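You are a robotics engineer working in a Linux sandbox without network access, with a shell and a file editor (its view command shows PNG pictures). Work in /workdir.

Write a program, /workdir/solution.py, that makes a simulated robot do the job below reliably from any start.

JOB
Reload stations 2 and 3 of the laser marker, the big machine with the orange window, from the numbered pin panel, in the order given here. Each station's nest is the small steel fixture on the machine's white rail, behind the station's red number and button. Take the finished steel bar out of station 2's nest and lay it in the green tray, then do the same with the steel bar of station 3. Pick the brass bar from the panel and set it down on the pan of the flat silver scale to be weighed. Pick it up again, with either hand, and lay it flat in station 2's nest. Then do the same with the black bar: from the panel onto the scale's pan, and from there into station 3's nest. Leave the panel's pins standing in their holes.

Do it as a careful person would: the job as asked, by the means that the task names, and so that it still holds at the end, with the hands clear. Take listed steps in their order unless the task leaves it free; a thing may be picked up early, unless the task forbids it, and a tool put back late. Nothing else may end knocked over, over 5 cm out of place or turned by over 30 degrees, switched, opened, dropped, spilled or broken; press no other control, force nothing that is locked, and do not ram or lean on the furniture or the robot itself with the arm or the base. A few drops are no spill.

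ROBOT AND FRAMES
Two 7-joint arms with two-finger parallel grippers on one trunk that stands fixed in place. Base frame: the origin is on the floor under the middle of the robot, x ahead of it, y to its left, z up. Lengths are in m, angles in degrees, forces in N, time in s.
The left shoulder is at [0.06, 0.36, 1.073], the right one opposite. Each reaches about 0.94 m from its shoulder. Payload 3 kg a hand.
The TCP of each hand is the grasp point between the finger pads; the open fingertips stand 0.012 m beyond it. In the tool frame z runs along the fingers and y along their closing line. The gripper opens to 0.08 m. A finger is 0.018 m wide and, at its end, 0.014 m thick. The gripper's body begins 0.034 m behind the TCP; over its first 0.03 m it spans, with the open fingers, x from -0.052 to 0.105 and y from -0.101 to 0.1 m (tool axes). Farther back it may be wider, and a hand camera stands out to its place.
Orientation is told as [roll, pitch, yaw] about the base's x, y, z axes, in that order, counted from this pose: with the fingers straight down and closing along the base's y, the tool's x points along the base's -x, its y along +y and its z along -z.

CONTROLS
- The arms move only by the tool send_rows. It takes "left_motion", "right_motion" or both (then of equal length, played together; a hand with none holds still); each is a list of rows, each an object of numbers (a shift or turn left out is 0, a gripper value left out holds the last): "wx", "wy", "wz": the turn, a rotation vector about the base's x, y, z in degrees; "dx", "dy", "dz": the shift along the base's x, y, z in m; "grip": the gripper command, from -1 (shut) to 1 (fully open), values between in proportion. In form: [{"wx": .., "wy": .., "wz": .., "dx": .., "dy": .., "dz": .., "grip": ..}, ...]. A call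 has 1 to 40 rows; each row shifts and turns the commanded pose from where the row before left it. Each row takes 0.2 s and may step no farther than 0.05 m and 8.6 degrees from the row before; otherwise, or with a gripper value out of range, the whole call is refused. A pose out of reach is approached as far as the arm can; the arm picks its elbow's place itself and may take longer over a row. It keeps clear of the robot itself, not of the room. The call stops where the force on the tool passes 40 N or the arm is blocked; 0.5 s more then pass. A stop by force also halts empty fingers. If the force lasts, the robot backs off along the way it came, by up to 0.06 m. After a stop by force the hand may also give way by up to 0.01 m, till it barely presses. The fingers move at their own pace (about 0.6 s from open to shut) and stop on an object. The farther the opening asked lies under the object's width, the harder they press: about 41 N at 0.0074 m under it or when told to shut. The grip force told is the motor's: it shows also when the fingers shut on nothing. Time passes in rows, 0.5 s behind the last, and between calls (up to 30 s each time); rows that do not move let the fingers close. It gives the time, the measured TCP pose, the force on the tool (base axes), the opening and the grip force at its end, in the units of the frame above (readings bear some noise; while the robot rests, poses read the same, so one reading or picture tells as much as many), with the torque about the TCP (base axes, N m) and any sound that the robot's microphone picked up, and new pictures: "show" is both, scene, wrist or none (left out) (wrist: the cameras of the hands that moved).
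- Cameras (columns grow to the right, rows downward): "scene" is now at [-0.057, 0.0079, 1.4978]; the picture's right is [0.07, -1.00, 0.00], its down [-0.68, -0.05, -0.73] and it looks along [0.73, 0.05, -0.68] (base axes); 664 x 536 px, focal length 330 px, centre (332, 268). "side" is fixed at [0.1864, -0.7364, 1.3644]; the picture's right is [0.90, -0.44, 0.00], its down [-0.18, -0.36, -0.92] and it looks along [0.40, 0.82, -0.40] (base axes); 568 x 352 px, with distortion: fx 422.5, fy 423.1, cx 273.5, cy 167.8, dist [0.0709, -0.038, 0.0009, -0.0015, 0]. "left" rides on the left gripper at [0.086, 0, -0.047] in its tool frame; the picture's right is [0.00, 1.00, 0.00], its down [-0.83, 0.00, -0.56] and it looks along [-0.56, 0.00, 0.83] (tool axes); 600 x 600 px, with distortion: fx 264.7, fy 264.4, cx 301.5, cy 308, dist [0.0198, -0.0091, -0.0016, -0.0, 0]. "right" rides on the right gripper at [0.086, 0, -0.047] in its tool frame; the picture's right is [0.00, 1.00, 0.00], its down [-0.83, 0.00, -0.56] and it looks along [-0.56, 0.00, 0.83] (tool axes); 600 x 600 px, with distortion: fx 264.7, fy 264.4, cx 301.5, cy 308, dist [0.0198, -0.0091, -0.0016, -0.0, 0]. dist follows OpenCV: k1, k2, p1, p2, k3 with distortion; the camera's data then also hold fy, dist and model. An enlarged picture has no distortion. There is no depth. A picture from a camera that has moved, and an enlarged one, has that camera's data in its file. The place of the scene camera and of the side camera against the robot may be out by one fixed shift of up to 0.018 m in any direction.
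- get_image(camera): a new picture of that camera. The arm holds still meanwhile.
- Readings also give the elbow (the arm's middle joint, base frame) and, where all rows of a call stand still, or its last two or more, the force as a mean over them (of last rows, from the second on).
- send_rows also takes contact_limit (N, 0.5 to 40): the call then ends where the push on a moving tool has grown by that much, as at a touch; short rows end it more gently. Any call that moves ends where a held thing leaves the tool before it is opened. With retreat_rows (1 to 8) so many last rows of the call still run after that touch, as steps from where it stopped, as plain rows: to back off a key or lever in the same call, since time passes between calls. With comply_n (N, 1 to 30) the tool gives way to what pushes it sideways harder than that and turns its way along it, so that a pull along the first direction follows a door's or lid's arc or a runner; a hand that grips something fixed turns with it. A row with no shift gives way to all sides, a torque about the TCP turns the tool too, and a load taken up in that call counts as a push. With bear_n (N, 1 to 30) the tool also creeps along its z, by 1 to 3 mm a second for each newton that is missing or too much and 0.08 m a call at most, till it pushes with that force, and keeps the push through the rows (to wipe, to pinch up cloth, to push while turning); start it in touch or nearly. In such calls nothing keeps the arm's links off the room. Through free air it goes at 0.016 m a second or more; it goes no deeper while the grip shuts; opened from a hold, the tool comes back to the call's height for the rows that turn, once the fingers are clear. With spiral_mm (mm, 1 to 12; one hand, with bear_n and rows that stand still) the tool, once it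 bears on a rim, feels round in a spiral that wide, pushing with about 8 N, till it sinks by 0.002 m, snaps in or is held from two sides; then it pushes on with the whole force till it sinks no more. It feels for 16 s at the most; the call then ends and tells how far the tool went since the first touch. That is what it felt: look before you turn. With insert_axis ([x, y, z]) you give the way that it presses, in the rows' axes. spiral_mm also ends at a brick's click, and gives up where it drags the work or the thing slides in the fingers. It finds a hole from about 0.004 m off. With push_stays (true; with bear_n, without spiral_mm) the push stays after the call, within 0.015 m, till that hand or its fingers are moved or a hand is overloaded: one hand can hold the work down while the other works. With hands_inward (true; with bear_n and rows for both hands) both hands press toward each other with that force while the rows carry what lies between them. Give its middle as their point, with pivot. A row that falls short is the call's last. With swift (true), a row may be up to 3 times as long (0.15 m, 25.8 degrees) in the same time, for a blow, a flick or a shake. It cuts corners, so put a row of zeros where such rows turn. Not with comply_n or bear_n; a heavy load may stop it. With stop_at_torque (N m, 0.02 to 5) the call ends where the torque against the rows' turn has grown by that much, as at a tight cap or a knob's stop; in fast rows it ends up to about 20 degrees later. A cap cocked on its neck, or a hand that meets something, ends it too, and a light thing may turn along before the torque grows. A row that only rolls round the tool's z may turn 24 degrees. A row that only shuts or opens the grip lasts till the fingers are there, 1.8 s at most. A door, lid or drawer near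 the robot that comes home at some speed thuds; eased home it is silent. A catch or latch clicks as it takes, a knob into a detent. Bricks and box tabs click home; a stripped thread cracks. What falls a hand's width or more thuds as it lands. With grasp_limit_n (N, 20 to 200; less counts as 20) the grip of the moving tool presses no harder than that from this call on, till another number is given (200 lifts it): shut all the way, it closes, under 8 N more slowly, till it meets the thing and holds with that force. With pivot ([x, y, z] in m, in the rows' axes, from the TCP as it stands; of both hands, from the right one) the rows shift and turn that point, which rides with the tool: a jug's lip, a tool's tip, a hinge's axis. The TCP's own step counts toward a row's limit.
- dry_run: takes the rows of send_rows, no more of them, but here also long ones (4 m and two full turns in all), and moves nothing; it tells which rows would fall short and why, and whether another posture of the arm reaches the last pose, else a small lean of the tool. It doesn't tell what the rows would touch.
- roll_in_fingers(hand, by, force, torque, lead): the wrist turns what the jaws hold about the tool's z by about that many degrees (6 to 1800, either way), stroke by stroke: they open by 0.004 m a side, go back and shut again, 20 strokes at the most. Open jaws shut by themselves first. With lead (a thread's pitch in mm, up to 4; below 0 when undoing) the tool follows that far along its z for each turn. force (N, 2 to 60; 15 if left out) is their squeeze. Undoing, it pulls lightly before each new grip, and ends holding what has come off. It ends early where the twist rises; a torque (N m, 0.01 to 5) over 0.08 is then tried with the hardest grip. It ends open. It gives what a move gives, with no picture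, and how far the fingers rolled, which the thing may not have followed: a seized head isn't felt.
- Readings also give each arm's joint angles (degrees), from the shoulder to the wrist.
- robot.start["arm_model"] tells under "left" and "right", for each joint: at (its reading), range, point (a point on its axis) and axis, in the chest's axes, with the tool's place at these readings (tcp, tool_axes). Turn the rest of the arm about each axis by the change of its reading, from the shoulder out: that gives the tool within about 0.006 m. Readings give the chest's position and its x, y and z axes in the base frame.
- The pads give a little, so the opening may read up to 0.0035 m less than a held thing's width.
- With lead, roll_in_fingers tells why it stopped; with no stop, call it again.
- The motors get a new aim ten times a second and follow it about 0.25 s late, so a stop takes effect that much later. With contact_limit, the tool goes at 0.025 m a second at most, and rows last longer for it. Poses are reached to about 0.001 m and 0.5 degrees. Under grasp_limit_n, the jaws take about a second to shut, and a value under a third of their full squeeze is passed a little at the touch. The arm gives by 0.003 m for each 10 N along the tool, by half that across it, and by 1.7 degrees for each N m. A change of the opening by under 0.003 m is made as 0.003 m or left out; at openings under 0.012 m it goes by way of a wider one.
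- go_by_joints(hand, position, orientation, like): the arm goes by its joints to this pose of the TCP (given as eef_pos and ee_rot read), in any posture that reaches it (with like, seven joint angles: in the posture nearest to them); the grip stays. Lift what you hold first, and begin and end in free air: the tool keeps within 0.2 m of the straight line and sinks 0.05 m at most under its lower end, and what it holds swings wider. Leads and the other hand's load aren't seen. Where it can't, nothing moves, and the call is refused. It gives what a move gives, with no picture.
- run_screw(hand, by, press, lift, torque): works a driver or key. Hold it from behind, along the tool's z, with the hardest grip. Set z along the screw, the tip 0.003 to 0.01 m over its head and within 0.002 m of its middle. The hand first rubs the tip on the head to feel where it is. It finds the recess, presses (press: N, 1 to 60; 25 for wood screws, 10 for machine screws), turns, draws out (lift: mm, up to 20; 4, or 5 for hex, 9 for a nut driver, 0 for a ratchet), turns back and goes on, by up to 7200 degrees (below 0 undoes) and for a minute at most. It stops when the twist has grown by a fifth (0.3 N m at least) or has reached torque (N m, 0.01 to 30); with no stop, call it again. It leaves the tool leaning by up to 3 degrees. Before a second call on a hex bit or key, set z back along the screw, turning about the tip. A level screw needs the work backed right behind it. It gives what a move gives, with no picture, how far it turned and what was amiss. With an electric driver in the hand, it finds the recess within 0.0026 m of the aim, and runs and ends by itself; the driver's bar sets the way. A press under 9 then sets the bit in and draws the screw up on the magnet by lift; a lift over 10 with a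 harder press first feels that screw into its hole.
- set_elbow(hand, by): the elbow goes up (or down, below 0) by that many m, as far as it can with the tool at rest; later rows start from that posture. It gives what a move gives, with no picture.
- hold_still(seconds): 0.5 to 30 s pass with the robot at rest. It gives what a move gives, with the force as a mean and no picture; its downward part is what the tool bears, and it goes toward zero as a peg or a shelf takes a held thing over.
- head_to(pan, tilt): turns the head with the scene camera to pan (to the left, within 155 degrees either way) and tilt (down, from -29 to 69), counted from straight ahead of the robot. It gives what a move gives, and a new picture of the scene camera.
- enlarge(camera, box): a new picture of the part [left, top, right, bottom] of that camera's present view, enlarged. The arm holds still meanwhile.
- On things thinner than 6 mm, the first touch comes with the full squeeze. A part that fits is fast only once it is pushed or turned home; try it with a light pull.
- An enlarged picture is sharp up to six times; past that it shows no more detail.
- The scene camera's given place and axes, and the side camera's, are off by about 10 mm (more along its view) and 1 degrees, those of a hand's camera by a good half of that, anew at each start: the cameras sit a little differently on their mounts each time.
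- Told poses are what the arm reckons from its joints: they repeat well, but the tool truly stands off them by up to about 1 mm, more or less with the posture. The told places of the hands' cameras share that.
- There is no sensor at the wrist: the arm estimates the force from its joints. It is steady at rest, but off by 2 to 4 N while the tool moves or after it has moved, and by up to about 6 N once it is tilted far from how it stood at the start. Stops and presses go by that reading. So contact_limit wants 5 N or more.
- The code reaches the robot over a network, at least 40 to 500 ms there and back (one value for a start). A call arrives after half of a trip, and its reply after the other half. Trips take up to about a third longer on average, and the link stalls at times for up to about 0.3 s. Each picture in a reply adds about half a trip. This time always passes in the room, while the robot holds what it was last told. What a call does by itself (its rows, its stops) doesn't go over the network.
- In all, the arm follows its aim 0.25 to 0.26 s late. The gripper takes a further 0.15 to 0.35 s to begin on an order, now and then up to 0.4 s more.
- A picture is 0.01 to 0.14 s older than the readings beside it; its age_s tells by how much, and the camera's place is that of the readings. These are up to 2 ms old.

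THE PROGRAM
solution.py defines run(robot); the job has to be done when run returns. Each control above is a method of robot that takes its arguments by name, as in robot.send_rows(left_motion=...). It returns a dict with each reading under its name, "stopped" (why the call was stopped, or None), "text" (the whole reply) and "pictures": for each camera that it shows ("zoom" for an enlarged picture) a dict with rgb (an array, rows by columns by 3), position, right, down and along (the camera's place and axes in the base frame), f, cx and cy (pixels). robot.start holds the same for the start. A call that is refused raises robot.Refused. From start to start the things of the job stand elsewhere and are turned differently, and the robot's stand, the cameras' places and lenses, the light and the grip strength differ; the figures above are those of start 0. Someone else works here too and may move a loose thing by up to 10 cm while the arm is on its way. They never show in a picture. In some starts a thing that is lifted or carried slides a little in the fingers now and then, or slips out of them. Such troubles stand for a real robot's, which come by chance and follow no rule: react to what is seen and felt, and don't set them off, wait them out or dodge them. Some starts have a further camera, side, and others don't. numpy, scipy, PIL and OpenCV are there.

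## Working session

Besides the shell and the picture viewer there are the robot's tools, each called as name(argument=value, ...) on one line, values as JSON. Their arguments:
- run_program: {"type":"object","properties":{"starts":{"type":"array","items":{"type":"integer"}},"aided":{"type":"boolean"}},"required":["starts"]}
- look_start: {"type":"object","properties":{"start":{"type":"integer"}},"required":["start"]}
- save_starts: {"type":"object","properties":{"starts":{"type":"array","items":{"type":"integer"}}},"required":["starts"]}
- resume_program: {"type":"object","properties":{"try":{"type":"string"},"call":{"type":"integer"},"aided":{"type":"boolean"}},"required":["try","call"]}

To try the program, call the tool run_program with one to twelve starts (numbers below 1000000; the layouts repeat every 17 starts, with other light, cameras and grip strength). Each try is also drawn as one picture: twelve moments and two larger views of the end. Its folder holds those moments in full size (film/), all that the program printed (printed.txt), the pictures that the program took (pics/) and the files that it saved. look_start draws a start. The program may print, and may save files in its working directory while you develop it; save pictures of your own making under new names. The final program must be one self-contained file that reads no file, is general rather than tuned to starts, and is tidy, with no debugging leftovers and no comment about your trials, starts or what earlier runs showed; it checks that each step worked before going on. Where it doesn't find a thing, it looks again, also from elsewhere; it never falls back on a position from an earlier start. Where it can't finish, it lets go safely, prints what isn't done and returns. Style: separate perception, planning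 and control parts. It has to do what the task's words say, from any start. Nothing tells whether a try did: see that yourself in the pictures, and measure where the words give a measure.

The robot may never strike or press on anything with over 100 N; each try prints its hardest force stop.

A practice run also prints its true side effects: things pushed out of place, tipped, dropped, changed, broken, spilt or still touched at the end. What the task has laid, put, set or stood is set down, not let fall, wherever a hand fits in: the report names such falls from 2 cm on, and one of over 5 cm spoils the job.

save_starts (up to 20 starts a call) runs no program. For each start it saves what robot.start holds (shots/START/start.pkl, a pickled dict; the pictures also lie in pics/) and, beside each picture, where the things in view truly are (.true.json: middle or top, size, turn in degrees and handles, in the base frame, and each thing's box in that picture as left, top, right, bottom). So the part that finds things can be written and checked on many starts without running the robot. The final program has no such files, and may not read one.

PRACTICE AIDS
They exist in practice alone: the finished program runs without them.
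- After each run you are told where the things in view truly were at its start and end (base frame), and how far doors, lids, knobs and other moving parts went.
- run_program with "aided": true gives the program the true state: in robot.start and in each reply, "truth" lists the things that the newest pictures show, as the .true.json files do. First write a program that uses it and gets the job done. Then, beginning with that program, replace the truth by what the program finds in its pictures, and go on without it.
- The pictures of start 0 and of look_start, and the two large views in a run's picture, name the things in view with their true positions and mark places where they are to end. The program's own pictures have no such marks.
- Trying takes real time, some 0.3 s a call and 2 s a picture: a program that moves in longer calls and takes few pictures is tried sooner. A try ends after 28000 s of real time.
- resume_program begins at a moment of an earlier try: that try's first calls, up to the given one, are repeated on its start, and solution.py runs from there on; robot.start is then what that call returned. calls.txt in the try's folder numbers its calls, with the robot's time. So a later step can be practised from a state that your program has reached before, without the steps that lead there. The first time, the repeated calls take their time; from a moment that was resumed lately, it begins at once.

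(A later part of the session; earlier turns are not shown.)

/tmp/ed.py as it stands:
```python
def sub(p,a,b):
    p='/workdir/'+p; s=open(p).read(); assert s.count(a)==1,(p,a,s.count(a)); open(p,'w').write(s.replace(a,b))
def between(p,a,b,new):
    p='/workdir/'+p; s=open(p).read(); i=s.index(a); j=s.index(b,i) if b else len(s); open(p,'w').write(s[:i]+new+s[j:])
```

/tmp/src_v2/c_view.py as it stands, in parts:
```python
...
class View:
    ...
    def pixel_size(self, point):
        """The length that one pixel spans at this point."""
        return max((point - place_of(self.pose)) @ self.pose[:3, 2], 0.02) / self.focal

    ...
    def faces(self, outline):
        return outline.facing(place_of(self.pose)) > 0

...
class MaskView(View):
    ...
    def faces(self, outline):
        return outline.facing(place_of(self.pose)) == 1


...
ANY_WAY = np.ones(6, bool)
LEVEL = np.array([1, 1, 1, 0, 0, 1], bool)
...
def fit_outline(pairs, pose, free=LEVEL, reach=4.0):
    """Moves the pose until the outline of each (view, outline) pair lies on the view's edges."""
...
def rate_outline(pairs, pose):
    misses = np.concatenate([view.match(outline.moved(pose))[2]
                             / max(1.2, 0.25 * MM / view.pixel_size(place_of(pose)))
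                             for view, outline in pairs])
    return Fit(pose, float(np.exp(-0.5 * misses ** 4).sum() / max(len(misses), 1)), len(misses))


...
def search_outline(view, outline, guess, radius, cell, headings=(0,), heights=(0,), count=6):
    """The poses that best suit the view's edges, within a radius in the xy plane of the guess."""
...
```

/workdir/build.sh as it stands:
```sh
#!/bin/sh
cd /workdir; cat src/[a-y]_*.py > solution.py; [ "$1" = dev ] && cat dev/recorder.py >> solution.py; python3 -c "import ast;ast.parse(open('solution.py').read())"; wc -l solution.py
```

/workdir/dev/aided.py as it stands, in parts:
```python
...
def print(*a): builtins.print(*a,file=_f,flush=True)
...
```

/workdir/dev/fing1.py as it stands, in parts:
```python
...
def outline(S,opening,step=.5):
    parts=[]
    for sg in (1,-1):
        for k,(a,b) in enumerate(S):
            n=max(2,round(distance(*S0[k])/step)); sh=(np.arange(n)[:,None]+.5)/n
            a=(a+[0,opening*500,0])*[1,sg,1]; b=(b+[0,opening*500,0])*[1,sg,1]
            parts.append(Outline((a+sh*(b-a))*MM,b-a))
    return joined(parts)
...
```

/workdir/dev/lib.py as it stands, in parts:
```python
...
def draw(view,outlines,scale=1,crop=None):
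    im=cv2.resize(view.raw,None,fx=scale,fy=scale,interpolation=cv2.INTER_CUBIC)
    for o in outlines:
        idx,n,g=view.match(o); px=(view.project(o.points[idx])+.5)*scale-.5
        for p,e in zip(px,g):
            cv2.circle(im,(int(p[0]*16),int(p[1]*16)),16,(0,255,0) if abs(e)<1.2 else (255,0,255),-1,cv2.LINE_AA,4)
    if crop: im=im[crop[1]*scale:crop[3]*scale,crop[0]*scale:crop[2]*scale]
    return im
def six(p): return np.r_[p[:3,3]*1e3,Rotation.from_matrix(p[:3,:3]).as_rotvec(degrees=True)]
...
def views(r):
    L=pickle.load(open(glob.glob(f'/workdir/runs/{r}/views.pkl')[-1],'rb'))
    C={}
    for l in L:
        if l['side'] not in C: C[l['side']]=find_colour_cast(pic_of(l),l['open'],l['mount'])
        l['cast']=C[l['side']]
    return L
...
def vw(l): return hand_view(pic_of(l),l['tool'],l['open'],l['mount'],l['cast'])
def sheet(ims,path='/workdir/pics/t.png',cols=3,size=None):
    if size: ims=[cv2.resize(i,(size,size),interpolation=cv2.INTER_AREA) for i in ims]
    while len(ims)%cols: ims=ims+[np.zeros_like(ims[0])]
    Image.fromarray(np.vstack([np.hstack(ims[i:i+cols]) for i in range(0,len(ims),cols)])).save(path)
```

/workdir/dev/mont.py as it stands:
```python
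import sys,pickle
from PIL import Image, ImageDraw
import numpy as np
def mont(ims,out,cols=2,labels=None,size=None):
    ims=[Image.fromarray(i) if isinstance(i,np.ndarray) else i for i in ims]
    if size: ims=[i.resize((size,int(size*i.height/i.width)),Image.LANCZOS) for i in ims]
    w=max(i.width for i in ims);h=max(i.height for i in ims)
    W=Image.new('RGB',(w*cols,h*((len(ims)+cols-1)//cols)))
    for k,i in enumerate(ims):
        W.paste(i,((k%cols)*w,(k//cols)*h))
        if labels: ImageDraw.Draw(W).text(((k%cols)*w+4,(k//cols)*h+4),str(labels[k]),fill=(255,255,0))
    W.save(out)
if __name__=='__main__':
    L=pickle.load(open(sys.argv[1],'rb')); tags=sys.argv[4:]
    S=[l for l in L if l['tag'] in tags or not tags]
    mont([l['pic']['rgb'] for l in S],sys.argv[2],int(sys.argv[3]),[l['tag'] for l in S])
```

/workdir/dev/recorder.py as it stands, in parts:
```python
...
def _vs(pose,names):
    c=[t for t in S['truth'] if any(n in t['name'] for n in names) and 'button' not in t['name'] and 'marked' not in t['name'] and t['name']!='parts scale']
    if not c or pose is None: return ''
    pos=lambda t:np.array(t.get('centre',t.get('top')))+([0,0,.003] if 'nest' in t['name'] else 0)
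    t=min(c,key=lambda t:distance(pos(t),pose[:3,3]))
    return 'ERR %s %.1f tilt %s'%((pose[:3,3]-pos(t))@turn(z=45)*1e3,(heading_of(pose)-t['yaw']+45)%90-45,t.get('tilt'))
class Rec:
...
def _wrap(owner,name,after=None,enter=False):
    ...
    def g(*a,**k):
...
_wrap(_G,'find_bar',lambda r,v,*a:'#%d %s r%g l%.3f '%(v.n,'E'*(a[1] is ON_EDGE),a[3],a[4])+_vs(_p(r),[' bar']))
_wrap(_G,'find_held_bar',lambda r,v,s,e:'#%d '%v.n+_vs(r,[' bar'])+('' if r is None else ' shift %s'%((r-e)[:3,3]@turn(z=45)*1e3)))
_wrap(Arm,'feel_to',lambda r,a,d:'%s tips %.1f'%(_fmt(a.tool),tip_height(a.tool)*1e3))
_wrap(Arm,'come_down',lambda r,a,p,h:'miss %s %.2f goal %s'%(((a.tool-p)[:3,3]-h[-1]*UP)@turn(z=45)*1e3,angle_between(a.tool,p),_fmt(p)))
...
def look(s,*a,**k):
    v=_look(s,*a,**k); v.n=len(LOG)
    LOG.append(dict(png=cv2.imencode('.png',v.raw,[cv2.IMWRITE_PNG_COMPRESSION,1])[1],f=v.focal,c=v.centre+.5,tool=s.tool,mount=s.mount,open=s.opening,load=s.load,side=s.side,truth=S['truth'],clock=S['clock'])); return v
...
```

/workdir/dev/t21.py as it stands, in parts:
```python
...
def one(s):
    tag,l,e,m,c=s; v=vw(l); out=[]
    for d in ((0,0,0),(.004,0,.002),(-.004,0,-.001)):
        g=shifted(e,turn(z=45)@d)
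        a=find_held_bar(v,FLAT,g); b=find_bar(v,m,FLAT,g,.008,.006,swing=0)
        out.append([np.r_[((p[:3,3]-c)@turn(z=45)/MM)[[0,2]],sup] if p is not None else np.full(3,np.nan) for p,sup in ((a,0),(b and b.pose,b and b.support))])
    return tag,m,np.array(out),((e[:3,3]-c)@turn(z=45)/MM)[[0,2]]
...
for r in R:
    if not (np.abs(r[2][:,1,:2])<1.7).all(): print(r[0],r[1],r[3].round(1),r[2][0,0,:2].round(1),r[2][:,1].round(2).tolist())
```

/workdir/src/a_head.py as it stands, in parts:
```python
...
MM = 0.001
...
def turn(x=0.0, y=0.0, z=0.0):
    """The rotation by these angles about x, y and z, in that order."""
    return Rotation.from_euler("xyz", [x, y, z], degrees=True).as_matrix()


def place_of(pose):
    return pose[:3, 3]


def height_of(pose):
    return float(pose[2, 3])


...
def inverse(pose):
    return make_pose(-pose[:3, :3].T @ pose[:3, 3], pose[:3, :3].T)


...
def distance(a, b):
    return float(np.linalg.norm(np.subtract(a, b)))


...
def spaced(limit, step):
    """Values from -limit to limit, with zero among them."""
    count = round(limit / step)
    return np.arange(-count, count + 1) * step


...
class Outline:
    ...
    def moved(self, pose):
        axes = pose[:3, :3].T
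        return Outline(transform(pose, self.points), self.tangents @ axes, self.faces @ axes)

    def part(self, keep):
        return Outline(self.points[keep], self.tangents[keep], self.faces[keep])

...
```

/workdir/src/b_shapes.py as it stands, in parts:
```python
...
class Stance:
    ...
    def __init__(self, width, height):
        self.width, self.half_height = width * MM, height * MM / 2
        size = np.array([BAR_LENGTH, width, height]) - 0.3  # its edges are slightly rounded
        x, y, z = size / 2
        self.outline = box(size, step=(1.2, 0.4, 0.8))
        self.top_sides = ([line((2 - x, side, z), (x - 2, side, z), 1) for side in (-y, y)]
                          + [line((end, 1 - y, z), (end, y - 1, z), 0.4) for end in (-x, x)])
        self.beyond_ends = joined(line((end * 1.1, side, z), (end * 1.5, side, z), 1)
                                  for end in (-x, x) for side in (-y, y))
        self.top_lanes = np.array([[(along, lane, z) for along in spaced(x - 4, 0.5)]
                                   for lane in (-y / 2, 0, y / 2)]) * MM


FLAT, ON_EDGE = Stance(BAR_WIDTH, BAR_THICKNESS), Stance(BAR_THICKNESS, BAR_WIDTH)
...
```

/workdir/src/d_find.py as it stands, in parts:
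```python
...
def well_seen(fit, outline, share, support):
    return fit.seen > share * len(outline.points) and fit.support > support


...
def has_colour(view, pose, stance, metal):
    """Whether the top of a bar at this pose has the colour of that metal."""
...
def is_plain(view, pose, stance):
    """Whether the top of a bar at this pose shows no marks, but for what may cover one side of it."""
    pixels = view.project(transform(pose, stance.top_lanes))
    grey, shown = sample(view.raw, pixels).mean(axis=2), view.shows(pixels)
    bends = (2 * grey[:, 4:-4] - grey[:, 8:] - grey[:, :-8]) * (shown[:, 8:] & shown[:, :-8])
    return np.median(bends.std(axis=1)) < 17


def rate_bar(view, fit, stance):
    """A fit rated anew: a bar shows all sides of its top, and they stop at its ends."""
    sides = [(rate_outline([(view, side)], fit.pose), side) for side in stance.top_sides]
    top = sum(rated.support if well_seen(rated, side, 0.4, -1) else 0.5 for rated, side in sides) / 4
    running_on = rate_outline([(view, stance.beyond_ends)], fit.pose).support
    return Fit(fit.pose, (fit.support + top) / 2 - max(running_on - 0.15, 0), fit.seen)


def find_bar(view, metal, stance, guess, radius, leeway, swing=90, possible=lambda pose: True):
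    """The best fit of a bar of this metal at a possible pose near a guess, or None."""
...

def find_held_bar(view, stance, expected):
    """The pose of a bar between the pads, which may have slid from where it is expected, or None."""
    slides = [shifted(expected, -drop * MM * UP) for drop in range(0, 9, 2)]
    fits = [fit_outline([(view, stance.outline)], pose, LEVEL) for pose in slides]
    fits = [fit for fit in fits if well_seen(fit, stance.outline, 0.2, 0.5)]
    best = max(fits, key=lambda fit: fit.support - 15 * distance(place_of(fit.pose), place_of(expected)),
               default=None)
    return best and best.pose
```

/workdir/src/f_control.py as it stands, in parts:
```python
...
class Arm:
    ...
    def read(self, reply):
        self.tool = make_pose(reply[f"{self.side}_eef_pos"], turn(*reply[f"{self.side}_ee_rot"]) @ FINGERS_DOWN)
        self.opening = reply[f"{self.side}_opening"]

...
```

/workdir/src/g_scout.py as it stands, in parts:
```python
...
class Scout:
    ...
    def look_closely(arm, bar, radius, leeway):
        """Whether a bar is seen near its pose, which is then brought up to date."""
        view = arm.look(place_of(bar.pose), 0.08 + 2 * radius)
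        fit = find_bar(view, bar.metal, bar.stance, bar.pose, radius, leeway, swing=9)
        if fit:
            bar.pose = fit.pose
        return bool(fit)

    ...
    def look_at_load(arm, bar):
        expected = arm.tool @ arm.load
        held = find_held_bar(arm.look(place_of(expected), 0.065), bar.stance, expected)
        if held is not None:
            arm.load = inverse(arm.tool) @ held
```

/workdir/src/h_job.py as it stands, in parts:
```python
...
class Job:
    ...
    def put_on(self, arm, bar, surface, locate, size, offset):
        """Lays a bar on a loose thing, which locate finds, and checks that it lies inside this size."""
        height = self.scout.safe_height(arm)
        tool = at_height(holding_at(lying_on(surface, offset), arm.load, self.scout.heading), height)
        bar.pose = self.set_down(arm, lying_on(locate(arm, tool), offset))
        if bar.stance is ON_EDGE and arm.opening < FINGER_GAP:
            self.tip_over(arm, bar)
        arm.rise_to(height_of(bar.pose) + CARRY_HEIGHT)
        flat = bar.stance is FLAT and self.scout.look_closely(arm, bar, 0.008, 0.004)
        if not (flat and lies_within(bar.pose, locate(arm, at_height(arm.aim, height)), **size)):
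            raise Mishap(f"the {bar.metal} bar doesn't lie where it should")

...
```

```bash
cd /workdir; cat > dev/t22.py <<'E'
from lib import *
ims=[]
for r,n in (('012_start20',41),('012_start20',42),('012_start20',55),('012_start18',47),('012_start17',43)):
    L=views(r); l=L[n]; v=vw(l); e=l['tool']@l['load'] if l['load'] is not None else None
    if e is None: ims.append(v.raw); continue
    t=min([t for t in l['truth'] if ' bar' in t['name']],key=lambda t:distance(t['centre'],place_of(e)))
    f=fit_outline([(v,FLAT.outline)],e,LEVEL); g=fit_outline([(v,FLAT.outline)],f.pose,ANY_WAY)
    print(r,n,t['name'],t.get('tilt'),(np.array(t['centre'])-place_of(l['tool']))@turn(z=45)*1e3,six(inverse(e)@f.pose),f.support,six(inverse(e)@g.pose),g.support)
    ims.append(draw(v,[FLAT.outline.moved(f.pose)]))
sheet(ims,cols=5,size=300)
E
python3 dev/t22.py; grep -A14 "> put_in_nest" runs/012_start20/trace.txt | cut -c1-170 | head -16
```

```text
012_start20 41 brass bar 1 [ 1.56  1.13 -9.9 ] [ 0.   -0.02 -0.03 -0.    0.    0.06] 0.9120081873323156 [ 0.07 -0.04 -0.05 -0.63 -0.02  0.06] 0.915332243508206
012_start20 42 brass bar 1 [ 1.56  1.13 -9.9 ] [ 0.07 -0.02 -0.05  0.   -0.    0.05] 0.944919992223563 [-0.03 -0.02 -0.02 -0.63  0.05  0.04] 0.9368394158711624
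012_start20 55 black aluminium bar 1 [ 1.34  0.35 -9.8 ] [-0.47  0.21 -0.63 -0.    0.    0.03] 0.6486681455096804 [-0.98 -0.16 -2.11 -1.17  2.94 -0.62] 0.7666067644354749
012_start18 47 brass bar 1 [ -0.57  -0.   -10.5 ] [ 0.08 -0.03 -0.05  0.   -0.   -0.2 ] 0.9345118559435339 [ 0.16 -0.09 -0.07 -0.68 -0.05 -0.3 ] 0.9356850557069143
012_start17 43 brass bar 0 [ 0.14  0.14 -8.6 ] [ 0.69  0.26 -1.3  -0.   -0.    0.09] 0.9414403929302351 [-0.51  0.05 -0.39  0.22  0.66  0.25] 0.9658192233547384
 172.2 130   > put_in_nest right brass(539.7 188.0 895.6 h45.3)
 179.0 135    - find_nest  = (858.2 -161.4 919.2 h44.7) #41 ERR [-0.9 -1.1 -1.8] -0.3 tilt None 
 179.0 136    - find_held_bar  = (873.3 -147.5 941.5 h44.7) #42 ERR [-0.8 -1.2 -2.5] -0.3 tilt 1 shift [ 0.1 -0.  -0.1] 
 183.9 139    - come_down  = None miss [ 0.6 -0.5  0.3] 0.32 goal (857.7 -161.8 931.6 h-135.2) 
 187.6 140    - feel_to  = True (858.5 -162.0 931.5 h-135.2) tips 917.5 
 190.2 144    - find_nest  = (858.1 -161.1 920.1 h44.7) #43 ERR [-0.7 -0.9 -0.9] -0.3 tilt None 
 190.2 145    - find_bar  = (857.9 -161.8 920.1 h44.4) s0.93 n226 #44 r0.002 l0.000 ERR [-1.4 -1.2 -0.9] -0.6 tilt 0 
 190.2 145  > weigh black
 196.1 148   - least_lean left (772.5 338.4 964.6 h45.3) = 0  
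 196.1 148   > pick left black(772.5 338.4 964.6 h45.3) 0
 199.2 151    - find_bar  = (670.5 440.4 964.6 h45.1) s0.75 n291 #45 r0.2 l0.000 ERR [-0.1  2.1 -0.4] 0.1 tilt 0 
 204.8 154    - find_bar  = (670.9 439.8 964.6 h45.2) s0.82 n226 #46 r0.008 l0.004 ERR [-0.2  1.4 -0.4] 0.2 tilt 0 
 207.8 156    - come_down  = None miss [-0.1 -0.3  0. ] 0.22 goal (670.9 439.8 973.6 h-134.8) 
 211.0 157    - feel_to  = True (671.4 439.3 974.7 h-135.0) tips 962.7 
 212.3 159    - find_held_bar  = (671.5 439.5 964.7 h45.2) #47 ERR [-0.   0.7 -1.3] 0.2 tilt 0 shift [ 0.2 -0.7 -1. ] 
--
```

View /workdir/pics/t.png

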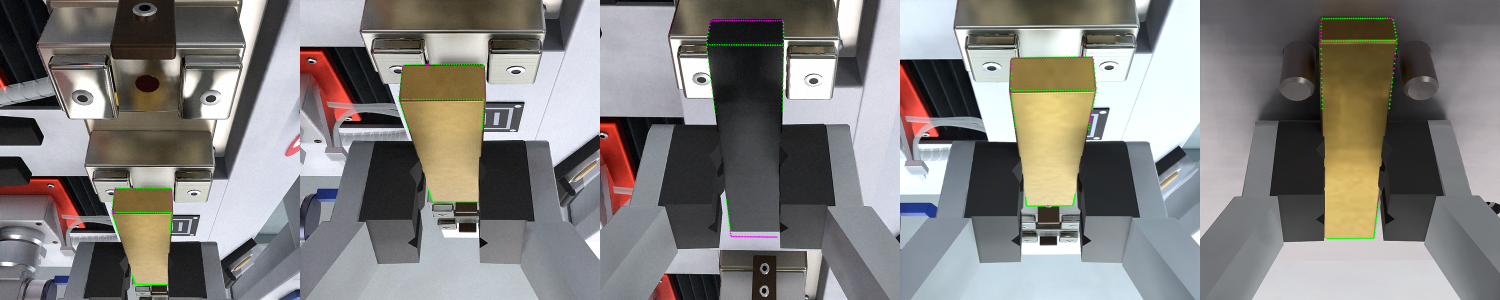

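```bash
cd /workdir; cat > dev/t22.py <<'E'
from lib import *
l=views('012_start20')[42]; v=vw(l); g=l['tool']@l['load']
cell = max(0.8 * MM, 1.5 * v.pixel_size(place_of(g))); heights = spaced(.006, 0.05 * (height_of(v.pose) - height_of(g)))
P=search_outline(v,FLAT.outline,g,.008,cell,spaced(0,3),heights,300); print(heights,len(P),v.pixel_size(place_of(g)))
for p in P[:8]:
    f=fit_outline([(v,FLAT.outline)],p); print(six(inverse(g)@p)[:3],six(inverse(g)@f.pose)[:3],round(f.support,2),has_colour(v,f.pose,FLAT,'brass'),is_plain(v,f.pose,FLAT),round(rate_bar(v,f,FLAT).support,2))
E
python3 dev/t22.py
```

```text
[-0.01 -0.   -0.   -0.    0.    0.    0.    0.    0.01] 86 0.00010802037102817578
[0.8 0.  0. ] [ 0.76 -0.06 -0.17] 0.96 True True 0.47
[ 3.2  -0.8  -1.39] [ 0.26 -0.03 -0.08] 0.94 True True 0.51
[-5.6  -0.8  -2.78] [-8.61 -0.09 -1.  ] 0.67 True False 0.27
[-2.4   0.    1.39] [-1.95 -0.31  1.14] 0.73 True True 0.2
[ 6.4  -0.8  -2.78] [ 0.86 -0.03 -0.26] 0.94 True True 0.47
[-6.4   0.8   2.78] [-8.71  1.46  3.88] 0.69 True False 0.74
[-3.2   0.   -4.16] [-5.1  0.2 -2.9] 0.54 True False 0.47
[0.8 6.4 0. ] [ 0.78  6.21 -0.17] 0.46 True True 0.24
```

```bash
cd /workdir; python3 - <<'E'
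exec(open('/tmp/ed.py').read())
p='src/d_find.py'
sub(p,'''    sides = [(rate_outline([(view, side)], fit.pose), side) for side in stance.top_sides]
    top = sum(rated.support if well_seen(rated, side, 0.4, -1) else 0.5 for rated, side in sides) / 4
    running_on = rate_outline([(view, stance.beyond_ends)], fit.pose).support
''','''    def support(outline, unseen):
        rated = rate_outline([(view, outline)], fit.pose)
        return unseen + (rated.support - unseen) * rated.seen / len(outline.points)

    top = np.mean([support(side, 0.6) for side in stance.top_sides])
    running_on = support(stance.beyond_ends, 0)
''')
sub('dev/t21.py',"a=find_held_bar(v,FLAT,g); ","a=None; ")
sub('dev/t21.py',"if not (np.abs(r[2][:,1,:2])<1.7).all():","if r[1]!='steel' and not np.ptp(r[2][:,1,0])<.5:")
between(p,"def find_held_bar",None,"")
p='src/g_scout.py'
between(p,'''        expected = arm.tool @ arm.load
''',None,'''        """Brings the held bar's pose up to date, since it may have slid between the pads."""
        expected = arm.tool @ arm.load
        fit = find_bar(arm.look(place_of(expected), 0.07), bar.metal, bar.stance, expected, 0.008, 0.006, swing=0)
        if fit:
            arm.load = inverse(arm.tool) @ fit.pose


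''')
p='src/h_job.py'
sub(p,'''        arm.load = inverse(arm.tool) @ held
        self.scout.look_at_load(arm, bar)
''','''        arm.load = inverse(arm.tool) @ held
''')
sub(p,"look_closely(arm, bar, 0.008, 0.004)","look_closely(arm, bar, 0.015, 0.004)")
sub('dev/recorder.py',"""_wrap(_G,'find_held_bar',lambda r,v,s,e:'#%d '%v.n+_vs(r,[' bar'])+('' if r is None else ' shift %s'%((r-e)[:3,3]@turn(z=45)*1e3)))\n""","")
E
export OMP_NUM_THREADS=1 OPENBLAS_NUM_THREADS=1; python3 dev/t21.py;  python3 dev/t20.py close,zoom,nest; ./build.sh dev
```

```text
steel 25 none [[25, 0], [25, 0], [25, 0]] along>1.5 [[0, 9], [0, 13], [0, 13]] z>1.5 [[0, 3], [0, 4], [0, 4]] [0.66 0.71 0.76]
brass 33 none [[33, 0], [33, 0], [33, 0]] along>1.5 [[0, 0], [0, 0], [0, 0]] z>1.5 [[0, 3], [0, 4], [0, 3]] [0.68 0.88 0.9 ]
black 34 none [[34, 0], [34, 0], [34, 0]] along>1.5 [[0, 0], [0, 0], [0, 0]] z>1.5 [[0, 3], [0, 3], [0, 3]] [0.83 0.86 0.91]
1#68 black [-0.2 -0.3] [nan nan] [[-0.84, -1.03, 0.91], [-0.84, -1.03, 0.91], [-0.16, -1.33, 0.85]]
3#56 black [-0.8 -0. ] [nan nan] [[-1.19, -0.56, 0.92], [-1.19, -0.56, 0.92], [-0.5, -0.83, 0.92]]
17#43 brass [-0.1 -0.4] [nan nan] [[-0.21, -1.38, 0.89], [0.59, -1.75, 0.9], [-0.1, -1.43, 0.9]]
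18#39 brass [1.  0.3] [nan nan] [[0.32, -0.44, 0.9], [1.11, -0.82, 0.9], [1.11, -0.82, 0.9]]
18#45 brass [0.1 0.5] [nan nan] [[0.79, -1.0, 0.92], [-0.01, -0.81, 0.89], [0.79, -1.0, 0.92]]
18#56 black [0.4 0.6] [nan nan] [[-0.11, 0.17, 0.92], [0.67, -0.2, 0.93], [0.67, -0.2, 0.93]]
18#64 black [ 0.5 -1.1] [nan nan] [[0.48, -1.15, 0.89], [-0.03, -0.92, 0.89], [0.46, -1.14, 0.89]]
20#40 brass [-0.2 -0. ] [nan nan] [[0.1, -1.3, 0.91], [1.02, -1.49, 0.91], [0.11, -1.3, 0.91]]
20#42 brass [-0.9 -2.4] [nan nan] [[-0.65, -2.48, 0.68], [-0.03, -2.62, 0.79], [-0.04, -2.62, 0.79]]
21#48 black [-0.8 -0.2] [nan nan] [[-0.66, -1.08, 0.92], [-0.66, -1.08, 0.92], [-0.0, -1.4, 0.92]]
26#37 brass [0.2 1.3] [nan nan] [[-0.21, 0.47, 0.91], [-0.25, 0.5, 0.91], [0.39, 0.17, 0.91]]
26#43 brass [0.2 1.2] [nan nan] [[0.58, 0.1, 0.91], [-0.02, 0.18, 0.91], [-0.02, 0.18, 0.91]]
close 131 good 114 rating [0.81 0.86 0.89 0.94] cpu 0.5
   013_start9#30 steel 0 0.66 False [2.72 1.78 0.24]
   013_start9#90 black 4 0.67 False [ 0.24 -1.12 -2.9 ]
   011_start1#33 steel 180 None None None
   011_start1#35 steel 180 None None None
   012_start20#46 black 0 0.83 False [-5.07  1.19  3.2 ]
zoom 26 good 17 rating [0.81 0.81 0.81 0.89] cpu 0.5
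   013_start2#76 brass 0 0.81 False [-4.56 -1.36  3.68]
   013_start2#93 black 1 0.87 False [-4.25 -0.99  2.21]
   013_start5#36 brass 0 0.86 False [ 0.36 -0.84 -3.34]
   013_start5#46 brass 180 0.85 False [-4.49 -1.16  3.54]
   013_start6#112 black 1 0.87 False [-3.17  0.52  2.67]
   013_start9#62 brass 1 0.9 False [-5.08 -2.38  3.93]
   013_start9#79 black 1 0.88 False [-3.69 -0.08  3.75]
   013_start9#84 black 1 0.87 False [-3.96 -0.93  3.19]
   013_start9#89 black 4 0.76 False [-0.7  -4.95  2.24]
nest 48 good 47 rating [0.68 0.69 0.74 0.84] cpu 0.3
1425 solution.py
```

```bash
cd /workdir; python3 - <<'E'
exec(open('/tmp/ed.py').read())
p='src/d_find.py'
sub(p,"top = np.mean([support(side, 0.6) for side in stance.top_sides])","sides = np.mean([max(support(upper, 0.6), support(lower, 0)) for upper, lower in stance.sides])")
sub(p,"(fit.support + top) / 2","(fit.support + sides) / 2")
sub(p,"a bar shows all sides of its top, and they stop at its ends","a bar shows an edge on each of its four sides, and none runs on past its ends")
p='src/b_shapes.py'
between(p,"        self.top_sides","        self.beyond_ends",'''        self.sides = [[self.outline.part((self.outline.faces.sum(axis=1) == (*side, level)).all(axis=1))
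                       for level in (1, -1)] for side in ((1, 0), (-1, 0), (0, 1), (0, -1))]   # upper and lower edge
''')
E
export OMP_NUM_THREADS=1 OPENBLAS_NUM_THREADS=1; python3 dev/t21.py | head -3;  python3 dev/t20.py close,zoom,nest; ./build.sh dev
```

```text
steel 25 none [[25, 0], [25, 0], [25, 1]] along>1.5 [[0, 9], [0, 13], [0, 10]] z>1.5 [[0, 2], [0, 4], [0, 3]] [0.66 0.7  0.8 ]
brass 33 none [[33, 0], [33, 0], [33, 0]] along>1.5 [[0, 0], [0, 0], [0, 0]] z>1.5 [[0, 3], [0, 4], [0, 3]] [0.68 0.87 0.9 ]
black 34 none [[34, 0], [34, 0], [34, 0]] along>1.5 [[0, 0], [0, 0], [0, 0]] z>1.5 [[0, 3], [0, 3], [0, 3]] [0.83 0.86 0.9 ]
close 131 good 115 rating [0.81 0.86 0.89 0.93] cpu 0.5
   013_start9#30 steel 0 0.65 False [2.72 1.78 0.24]
   013_start9#90 black 4 0.66 False [ 0.24 -1.12 -2.9 ]
   011_start1#33 steel 180 None None None
   011_start1#35 steel 180 None None None
zoom 26 good 14 rating [0.8  0.82 0.85 0.91] cpu 0.5
   013_start2#39 steel 180 0.9 False [ 4.67  0.2  -5.24]
   013_start2#44 steel 179 0.92 False [ 1.52  0.1  -4.45]
   013_start2#49 steel 180 0.92 False [ 2.32  0.04 -4.21]
   013_start2#54 steel 1 0.92 False [ 1.96  0.04 -4.07]
   013_start2#59 steel 180 0.91 False [ 1.81 -0.5  -4.35]
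   013_start5#36 brass 0 0.85 False [ 0.36 -0.84 -3.34]
   013_start6#100 brass 180 0.92 False [ 3.5  -0.77 -4.16]
   013_start6#112 black 1 0.85 False [-3.17  0.52  2.67]
   013_start9#62 brass 1 0.87 False [-5.08 -2.38  3.93]
   013_start9#79 black 1 0.86 False [-3.69 -0.08  3.75]
   013_start9#84 black 1 0.85 False [-3.96 -0.93  3.19]
   013_start9#89 black 4 0.73 False [-0.71 -4.97  2.27]
nest 48 good 47 rating [0.67 0.71 0.76 0.85] cpu 0.3
1425 solution.py
```

run_program(starts=[6,18,21,24,1], aided=true)

```text
start 6: the program ran to its end; ended at 306 s after 211 calls; force stops 0; side effects: none; picture: runs/014_start6/film.png
truly, at the start (base frame, m): steel bar middle [0.823, -0.196, 0.921], turned 135.0 degrees; done tray top [0.324, 0.086, 0.879], turned 135.0 degrees; steel bar middle [0.646, -0.372, 0.921], turned 135.0 degrees; brass bar middle [0.687, 0.353, 0.965], turned 135.0 degrees; parts scale pan top [0.503, 0.155, 0.894], turned -135.0 degrees; station two nest top [0.823, -0.196, 0.918], turned 135.0 degrees; black aluminium bar middle [0.636, 0.404, 0.965], turned 135.0 degrees; station three nest top [0.646, -0.372, 0.918], turned 135.0 degrees; station three button flap middle [0.577, -0.317, 0.893], turned to -0.0 degrees (shut 0.0, open 115.0); station three start button middle [0.583, -0.322, 0.891], slid to -0.0 (shut 0.0, open 0.004); locating pin middle [0.661, 0.342, 0.963], turned 135.0 degrees; locating pin middle [0.625, 0.378, 0.963], turned 135.0 degrees; locating pin middle [0.676, 0.327, 0.963], turned 135.0 degrees; locating pin middle [0.61, 0.393, 0.963], turned 135.0 degrees; station two button flap middle [0.754, -0.14, 0.893], turned to -0.0 degrees (shut 0.0, open 115.0); locating pin middle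 [0.711, 0.292, 0.963], turned 135.0 degrees
truly, at the end (base frame, m): steel bar middle [0.301, 0.111, 0.882], turned 134.0 degrees; done tray top [0.324, 0.086, 0.879], turned 135.0 degrees; steel bar middle [0.35, 0.062, 0.882], turned 135.0 degrees; brass bar middle [0.821, -0.195, 0.921], turned 135.0 degrees; parts scale pan top [0.503, 0.155, 0.894], turned -135.0 degrees; station two nest top [0.823, -0.196, 0.918], turned 135.0 degrees; black aluminium bar middle [0.646, -0.372, 0.921], turned 135.0 degrees; station three nest top [0.646, -0.372, 0.918], turned 135.0 degrees; station three button flap middle [0.577, -0.317, 0.893], turned to -0.0 degrees (shut 0.0, open 115.0); station three start button middle [0.583, -0.322, 0.891], slid to -0.0 (shut 0.0, open 0.004); locating pin middle [0.61, 0.393, 0.963], turned 135.0 degrees; locating pin middle [0.625, 0.378, 0.963], turned 135.0 degrees; locating pin middle [0.647, 0.43, 0.963], turned 135.0 degrees; locating pin middle [0.662, 0.415, 0.963], turned 135.0 degrees; station three upper jaw middle [0.697, -0.423, 0.931], slid to -0.0 (shut 0.0, open 0.004); locating pin middle [0.661, 0.342, 0.963], turned 135.0 degrees
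truly, parts that move: station three button flap turns from 0 (shut) to 115 (open) degrees: -0 at the start, -0 to -0 on the way, -0 at the end; station three start button slides from 0 (shut) to 4 (open) mm: -0 at the start, -0 to -0 on the way, -0 at the end; station two button flap turns from 0 (shut) to 115 (open) degrees: -0 at the start, -0 to -0 on the way, -0 at the end; station three upper jaw slides from 0 (shut) to 4 (open) mm: -0 at the start, -0 to -0 on the way, -0 at the end; station two upper jaw slides from 0 (shut) to 4 (open) mm: -0 at the start, -0 to -0 on the way, -0 at the end; station two lower jaw slides from 0 (shut) to 4 (open) mm: -0 at the start, -0 to -0 on the way, -0 at the end; station two start button slides from 0 (shut) to 4 (open) mm: -0 at the start, -0 to -0 on the way, -0 at the end; station two swivel head turns from 0 (shut) to 180 (open) degrees: 0 at the start, 0 to 0 on the way, 0 at the end

start 18: the program ran to its end; ended at 341 s after 219 calls; force stops 0; side effects: none; picture: runs/014_start18/film.png
truly, at the start (base frame, m): steel bar middle [0.858, -0.231, 0.921], turned 135.0 degrees; done tray top [0.364, 0.046, 0.879], turned 135.0 degrees; steel bar middle [0.681, -0.408, 0.921], turned 135.0 degrees; brass bar middle [0.722, 0.318, 0.965], turned 135.0 degrees; parts scale pan top [0.543, 0.115, 0.894], turned -135.0 degrees; station two nest top [0.858, -0.231, 0.918], turned 135.0 degrees; black aluminium bar middle [0.672, 0.368, 0.965], turned 135.0 degrees; station three nest top [0.681, -0.408, 0.918], turned 135.0 degrees; station three button flap middle [0.613, -0.353, 0.893], turned to -0.0 degrees (shut 0.0, open 115.0); station three start button middle [0.618, -0.358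, 0.891], slid to -0.0 (shut 0.0, open 0.004); station three upper jaw middle [0.732, -0.459, 0.931], slid to -0.0 (shut 0.0, open 0.004); station three lower jaw middle [0.732, -0.459, 0.911], slid to -0.0 (shut 0.0, open 0.004); station two button flap middle [0.79, -0.176, 0.893], turned to -0.0 degrees (shut 0.0, open 115.0); station two start button middle [0.795, -0.181, 0.891], slid to -0.0 (shut 0.0, open 0.004); locating pin middle [0.646, 0.357, 0.963], turned 135.0 degrees; parts scale tare button middle [0.43, 0.149, 0.894], slid to -0.0 (shut 0.0, open 0.002)
truly, at the end (base frame, m): steel bar middle [0.34, 0.071, 0.882], turned 134.0 degrees; done tray top [0.364, 0.046, 0.879], turned 135.0 degrees; steel bar middle [0.389, 0.02, 0.882], turned 137.0 degrees; brass bar middle [0.858, -0.231, 0.921], turned 135.0 degrees; parts scale pan top [0.543, 0.115, 0.894], turned -135.0 degrees; station two nest top [0.858, -0.231, 0.918], turned 135.0 degrees; black aluminium bar middle [0.682, -0.408, 0.921], turned 134.0 degrees; station three nest top [0.681, -0.408, 0.918], turned 135.0 degrees; station three button flap middle [0.613, -0.353, 0.893], turned to -0.0 degrees (shut 0.0, open 115.0); station three start button middle [0.618, -0.358, 0.891], slid to -0.0 (shut 0.0, open 0.004); locating pin middle [0.646, 0.357, 0.963], turned 135.0 degrees; locating pin middle [0.683, 0.394, 0.963], turned 135.0 degrees; station three upper jaw middle [0.732, -0.459, 0.931], slid to -0.0 (shut 0.0, open 0.004); station four button flap middle [0.436, -0.529, 0.893], turned to -0.0 degrees (shut 0.0, open 115.0); station four start button middle [0.441, -0.534, 0.891], slid to -0.0 (shut 0.0, open 0.004); station three lower jaw middle [0.732, -0.459, 0.911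], slid to -0.0 (shut 0.0, open 0.004)
truly, parts that move: station three button flap turns from 0 (shut) to 115 (open) degrees: -0 at the start, -0 to -0 on the way, -0 at the end; station three start button slides from 0 (shut) to 4 (open) mm: -0 at the start, -0 to -0 on the way, -0 at the end; station three upper jaw slides from 0 (shut) to 4 (open) mm: -0 at the start, -0 to -0 on the way, -0 at the end; station three lower jaw slides from 0 (shut) to 4 (open) mm: -0 at the start, -0 to -0 on the way, -0 at the end; station two button flap turns from 0 (shut) to 115 (open) degrees: -0 at the start, -0 to -0 on the way, -0 at the end; station two start button slides from 0 (shut) to 4 (open) mm: -0 at the start, -0 to -0 on the way, -0 at the end; parts scale tare button slides from 0 (shut) to 2 (open) mm: -0 at the start, -0 to -0 on the way, -0 at the end; station four button flap turns from 0 (shut) to 115 (open) degrees: -0 at the start, -0 to -0 on the way, -0 at the end

start 21: the program ran to its end; ended at 249 s after 215 calls; force stops 0; side effects: none; picture: runs/014_start21/film.png
truly, at the start (base frame, m): steel bar middle [0.823, -0.196, 0.921], turned 135.0 degrees; done tray top [0.421, -0.031, 0.879], turned 135.0 degrees; steel bar middle [0.646, -0.372, 0.921], turned 135.0 degrees; brass bar middle [0.687, 0.353, 0.965], turned 135.0 degrees; parts scale pan top [0.601, 0.037, 0.894], turned -135.0 degrees; station two nest top [0.823, -0.196, 0.918], turned 135.0 degrees; black aluminium bar middle [0.636, 0.404, 0.965], turned 135.0 degrees; station three nest top [0.646, -0.372, 0.918], turned 135.0 degrees; locating pin middle [0.661, 0.342, 0.963], turned 135.0 degrees; locating pin middle [0.676, 0.327, 0.963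], turned 135.0 degrees; locating pin middle [0.625, 0.378, 0.963], turned 135.0 degrees; locating pin middle [0.61, 0.393, 0.963], turned 135.0 degrees; locating pin middle [0.711, 0.292, 0.963], turned 135.0 degrees; locating pin middle [0.727, 0.277, 0.963], turned 135.0 degrees; station three button flap middle [0.577, -0.317, 0.893], turned to -0.0 degrees (shut 0.0, open 115.0); station three start button middle [0.583, -0.322, 0.891], slid to -0.0 (shut 0.0, open 0.004)
truly, at the end (base frame, m): steel bar middle [0.397, -0.007, 0.882], turned 135.0 degrees; done tray top [0.422, -0.031, 0.879], turned 135.0 degrees; steel bar middle [0.446, -0.056, 0.882], turned 136.0 degrees; brass bar middle [0.823, -0.196, 0.921], turned 135.0 degrees; parts scale pan top [0.601, 0.037, 0.894], turned -135.0 degrees; station two nest top [0.823, -0.196, 0.918], turned 135.0 degrees; black aluminium bar middle [0.646, -0.373, 0.921], turned 135.0 degrees; station three nest top [0.646, -0.372, 0.918], turned 135.0 degrees; station three button flap middle [0.577, -0.317, 0.893], turned to -0.0 degrees (shut 0.0, open 115.0); station three start button middle [0.583, -0.322, 0.891], slid to -0.0 (shut 0.0, open 0.004); locating pin middle [0.61, 0.393, 0.963], turned 135.0 degrees; locating pin middle [0.625, 0.378, 0.963], turned 135.0 degrees; locating pin middle [0.647, 0.43, 0.963], turned 135.0 degrees; locating pin middle [0.662, 0.415, 0.963], turned 135.0 degrees; station three upper jaw middle [0.697, -0.423, 0.931], slid to -0.0 (shut 0.0, open 0.004); locating pin middle [0.661, 0.342, 0.963], turned 135.0 degrees
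truly, parts that move: station three button flap turns from 0 (shut) to 115 (open) degrees: -0 at the start, -0 to -0 on the way, -0 at the end; station three start button slides from 0 (shut) to 4 (open) mm: -0 at the start, -0 to -0 on the way, -0 at the end; station three upper jaw slides from 0 (shut) to 4 (open) mm: -0 at the start, -0 to -0 on the way, -0 at the end; station two upper jaw slides from 0 (shut) to 4 (open) mm: -0 at the start, -0 to -0 on the way, -0 at the end; station two lower jaw slides from 0 (shut) to 4 (open) mm: -0 at the start, -0 to -0 on the way, -0 at the end; station two start button slides from 0 (shut) to 4 (open) mm: -0 at the start, -0 to -0 on the way, -0 at the end; station two button flap turns from 0 (shut) to 115 (open) degrees: -0 at the start, -0 to -0 on the way, -0 at the end; station two swivel head turns from 0 (shut) to 180 (open) degrees: 0 at the start, 0 to 0 on the way, 0 at the end

start 24: the program ran to its end; ended at 620 s after 338 calls; force stops 0; side effects: none; picture: runs/014_start24/film.png
truly, at the start (base frame, m): steel bar middle [0.823, -0.196, 0.921], turned 135.0 degrees; done tray top [0.338, 0.072, 0.88], turned 135.0 degrees; steel bar middle [0.646, -0.372, 0.921], turned 135.0 degrees; brass bar middle [0.687, 0.353, 0.965], turned 135.0 degrees; parts scale pan top [0.517, 0.141, 0.894], turned -135.0 degrees; station two nest top [0.823, -0.196, 0.918], turned 135.0 degrees; black aluminium bar middle [0.636, 0.404, 0.965], turned 135.0 degrees; station three nest top [0.646, -0.372, 0.918], turned 135.0 degrees; locating pin middle [0.661, 0.342, 0.963], turned 135.0 degrees; locating pin middle [0.676, 0.327, 0.963], turned 135.0 degrees; locating pin middle [0.625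, 0.378, 0.963], turned 135.0 degrees; locating pin middle [0.61, 0.393, 0.963], turned 135.0 degrees; locating pin middle [0.711, 0.292, 0.963], turned 135.0 degrees; locating pin middle [0.727, 0.277, 0.963], turned 135.0 degrees; locating pin middle [0.698, 0.379, 0.963], turned 135.0 degrees; locating pin middle [0.713, 0.364, 0.963], turned 135.0 degrees
truly, at the end (base frame, m): steel bar middle [0.316, 0.094, 0.883], turned 141.0 degrees; done tray top [0.338, 0.072, 0.88], turned 135.0 degrees; steel bar middle [0.365, 0.044, 0.883], turned 138.0 degrees; brass bar middle [0.512, 0.146, 0.901], turned 135.0 degrees; parts scale pan top [0.517, 0.141, 0.894], turned -135.0 degrees; station two nest top [0.823, -0.196, 0.918], turned 135.0 degrees; black aluminium bar middle [0.636, 0.404, 0.965], turned 135.0 degrees; station three nest top [0.646, -0.372, 0.918], turned 135.0 degrees; station three button flap middle [0.577, -0.317, 0.893], turned to -0.0 degrees (shut 0.0, open 115.0); station three start button middle [0.583, -0.322, 0.891], slid to -0.0 (shut 0.0, open 0.004); locating pin middle [0.61, 0.393, 0.963], turned 135.0 degrees; locating pin middle [0.625, 0.378, 0.963], turned 135.0 degrees; locating pin middle [0.647, 0.43, 0.963], turned 135.0 degrees; locating pin middle [0.662, 0.415, 0.963], turned 135.0 degrees; station three upper jaw middle [0.697, -0.423, 0.931], slid to -0.0 (shut 0.0, open 0.004); station three lower jaw middle [0.697, -0.423, 0.911], slid to -0.0 (shut 0.0, open 0.004)
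truly, parts that move: station three button flap turns from 0 (shut) to 115 (open) degrees: -0 at the start, -0 to -0 on the way, -0 at the end; station three start button slides from 0 (shut) to 4 (open) mm: -0 at the start, -0 to -0 on the way, -0 at the end; station three upper jaw slides from 0 (shut) to 4 (open) mm: -0 at the start, -0 to -0 on the way, -0 at the end; station two upper jaw slides from 0 (shut) to 4 (open) mm: -0 at the start, -0 to -0 on the way, -0 at the end; station two lower jaw slides from 0 (shut) to 4 (open) mm: -0 at the start, -0 to -0 on the way, -0 at the end; station two start button slides from 0 (shut) to 4 (open) mm: -0 at the start, -0 to -0 on the way, -0 at the end; station two button flap turns from 0 (shut) to 115 (open) degrees: -0 at the start, -0 to -0 on the way, -0 at the end; station two swivel head turns from 0 (shut) to 180 (open) degrees: 0 at the start, 0 to 0 on the way, 0 at the end
Stopped: the brass bar is not in sight. Not done: weigh the brass bar; lay the brass bar in station 2; weigh the black bar; lay the black bar in station 3.

start 1: the program ran to its end; ended at 280 s after 221 calls; force stops 0; side effects: none; picture: runs/014_start1/film.png
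truly, at the start (base frame, m): steel bar middle [0.858, -0.231, 0.921], turned 135.0 degrees; done tray top [0.364, 0.046, 0.879], turned 135.0 degrees; steel bar middle [0.681, -0.408, 0.921], turned 135.0 degrees; brass bar middle [0.722, 0.318, 0.965], turned 135.0 degrees; parts scale pan top [0.543, 0.115, 0.894], turned -135.0 degrees; station two nest top [0.858, -0.231, 0.918], turned 135.0 degrees; black aluminium bar middle [0.672, 0.368, 0.965], turned 135.0 degrees; station three nest top [0.681, -0.408, 0.918], turned 135.0 degrees; locating pin middle [0.661, 0.342, 0.963], turned 135.0 degrees; locating pin middle [0.696, 0.307, 0.963], turned 135.0 degrees; locating pin middle [0.646, 0.357, 0.963], turned 135.0 degrees; locating pin middle [0.711, 0.292, 0.963], turned 135.0 degrees; locating pin middle [0.747, 0.256, 0.963], turned 135.0 degrees; locating pin middle [0.698, 0.379, 0.963], turned 135.0 degrees; locating pin middle [0.733, 0.344, 0.963], turned 135.0 degrees; locating pin middle [0.683, 0.394, 0.963], turned 135.0 degrees
truly, at the end (base frame, m): steel bar middle [0.339, 0.071, 0.882], turned 135.0 degrees; done tray top [0.364, 0.046, 0.879], turned 135.0 degrees; steel bar middle [0.39, 0.02, 0.882], turned 135.0 degrees; brass bar middle [0.858, -0.231, 0.921], turned 134.0 degrees; parts scale pan top [0.543, 0.115, 0.894], turned -135.0 degrees; station two nest top [0.858, -0.231, 0.918], turned 135.0 degrees; black aluminium bar middle [0.681, -0.409, 0.921], turned 135.0 degrees; station three nest top [0.681, -0.408, 0.918], turned 135.0 degrees; station three button flap middle [0.613, -0.353, 0.893], turned to -0.0 degrees (shut 0.0, open 115.0); station three start button middle [0.618, -0.358, 0.891], slid to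 -0.0 (shut 0.0, open 0.004); locating pin middle [0.646, 0.357, 0.963], turned 135.0 degrees; locating pin middle [0.661, 0.342, 0.963], turned 135.0 degrees; locating pin middle [0.683, 0.394, 0.963], turned 135.0 degrees; locating pin middle [0.698, 0.379, 0.963], turned 135.0 degrees; station three upper jaw middle [0.732, -0.459, 0.931], slid to -0.0 (shut 0.0, open 0.004); station four button flap middle [0.436, -0.529, 0.893], turned to -0.0 degrees (shut 0.0, open 115.0)
truly, parts that move: station three button flap turns from 0 (shut) to 115 (open) degrees: -0 at the start, -0 to -0 on the way, -0 at the end; station three start button slides from 0 (shut) to 4 (open) mm: -0 at the start, -0 to -0 on the way, -0 at the end; station two button flap turns from 0 (shut) to 115 (open) degrees: -0 at the start, -0 to -0 on the way, -0 at the end; station three upper jaw slides from 0 (shut) to 4 (open) mm: -0 at the start, -0 to -0 on the way, -0 at the end; station four button flap turns from 0 (shut) to 115 (open) degrees: -0 at the start, -0 to -0 on the way, -0 at the end; station two upper jaw slides from 0 (shut) to 4 (open) mm: -0 at the start, -0 to -0 on the way, -0 at the end; station two lower jaw slides from 0 (shut) to 4 (open) mm: -0 at the start, -0 to -0 on the way, -0 at the end; station two start button slides from 0 (shut) to 4 (open) mm: -0 at the start, -0 to -0 on the way, -0 at the end
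```

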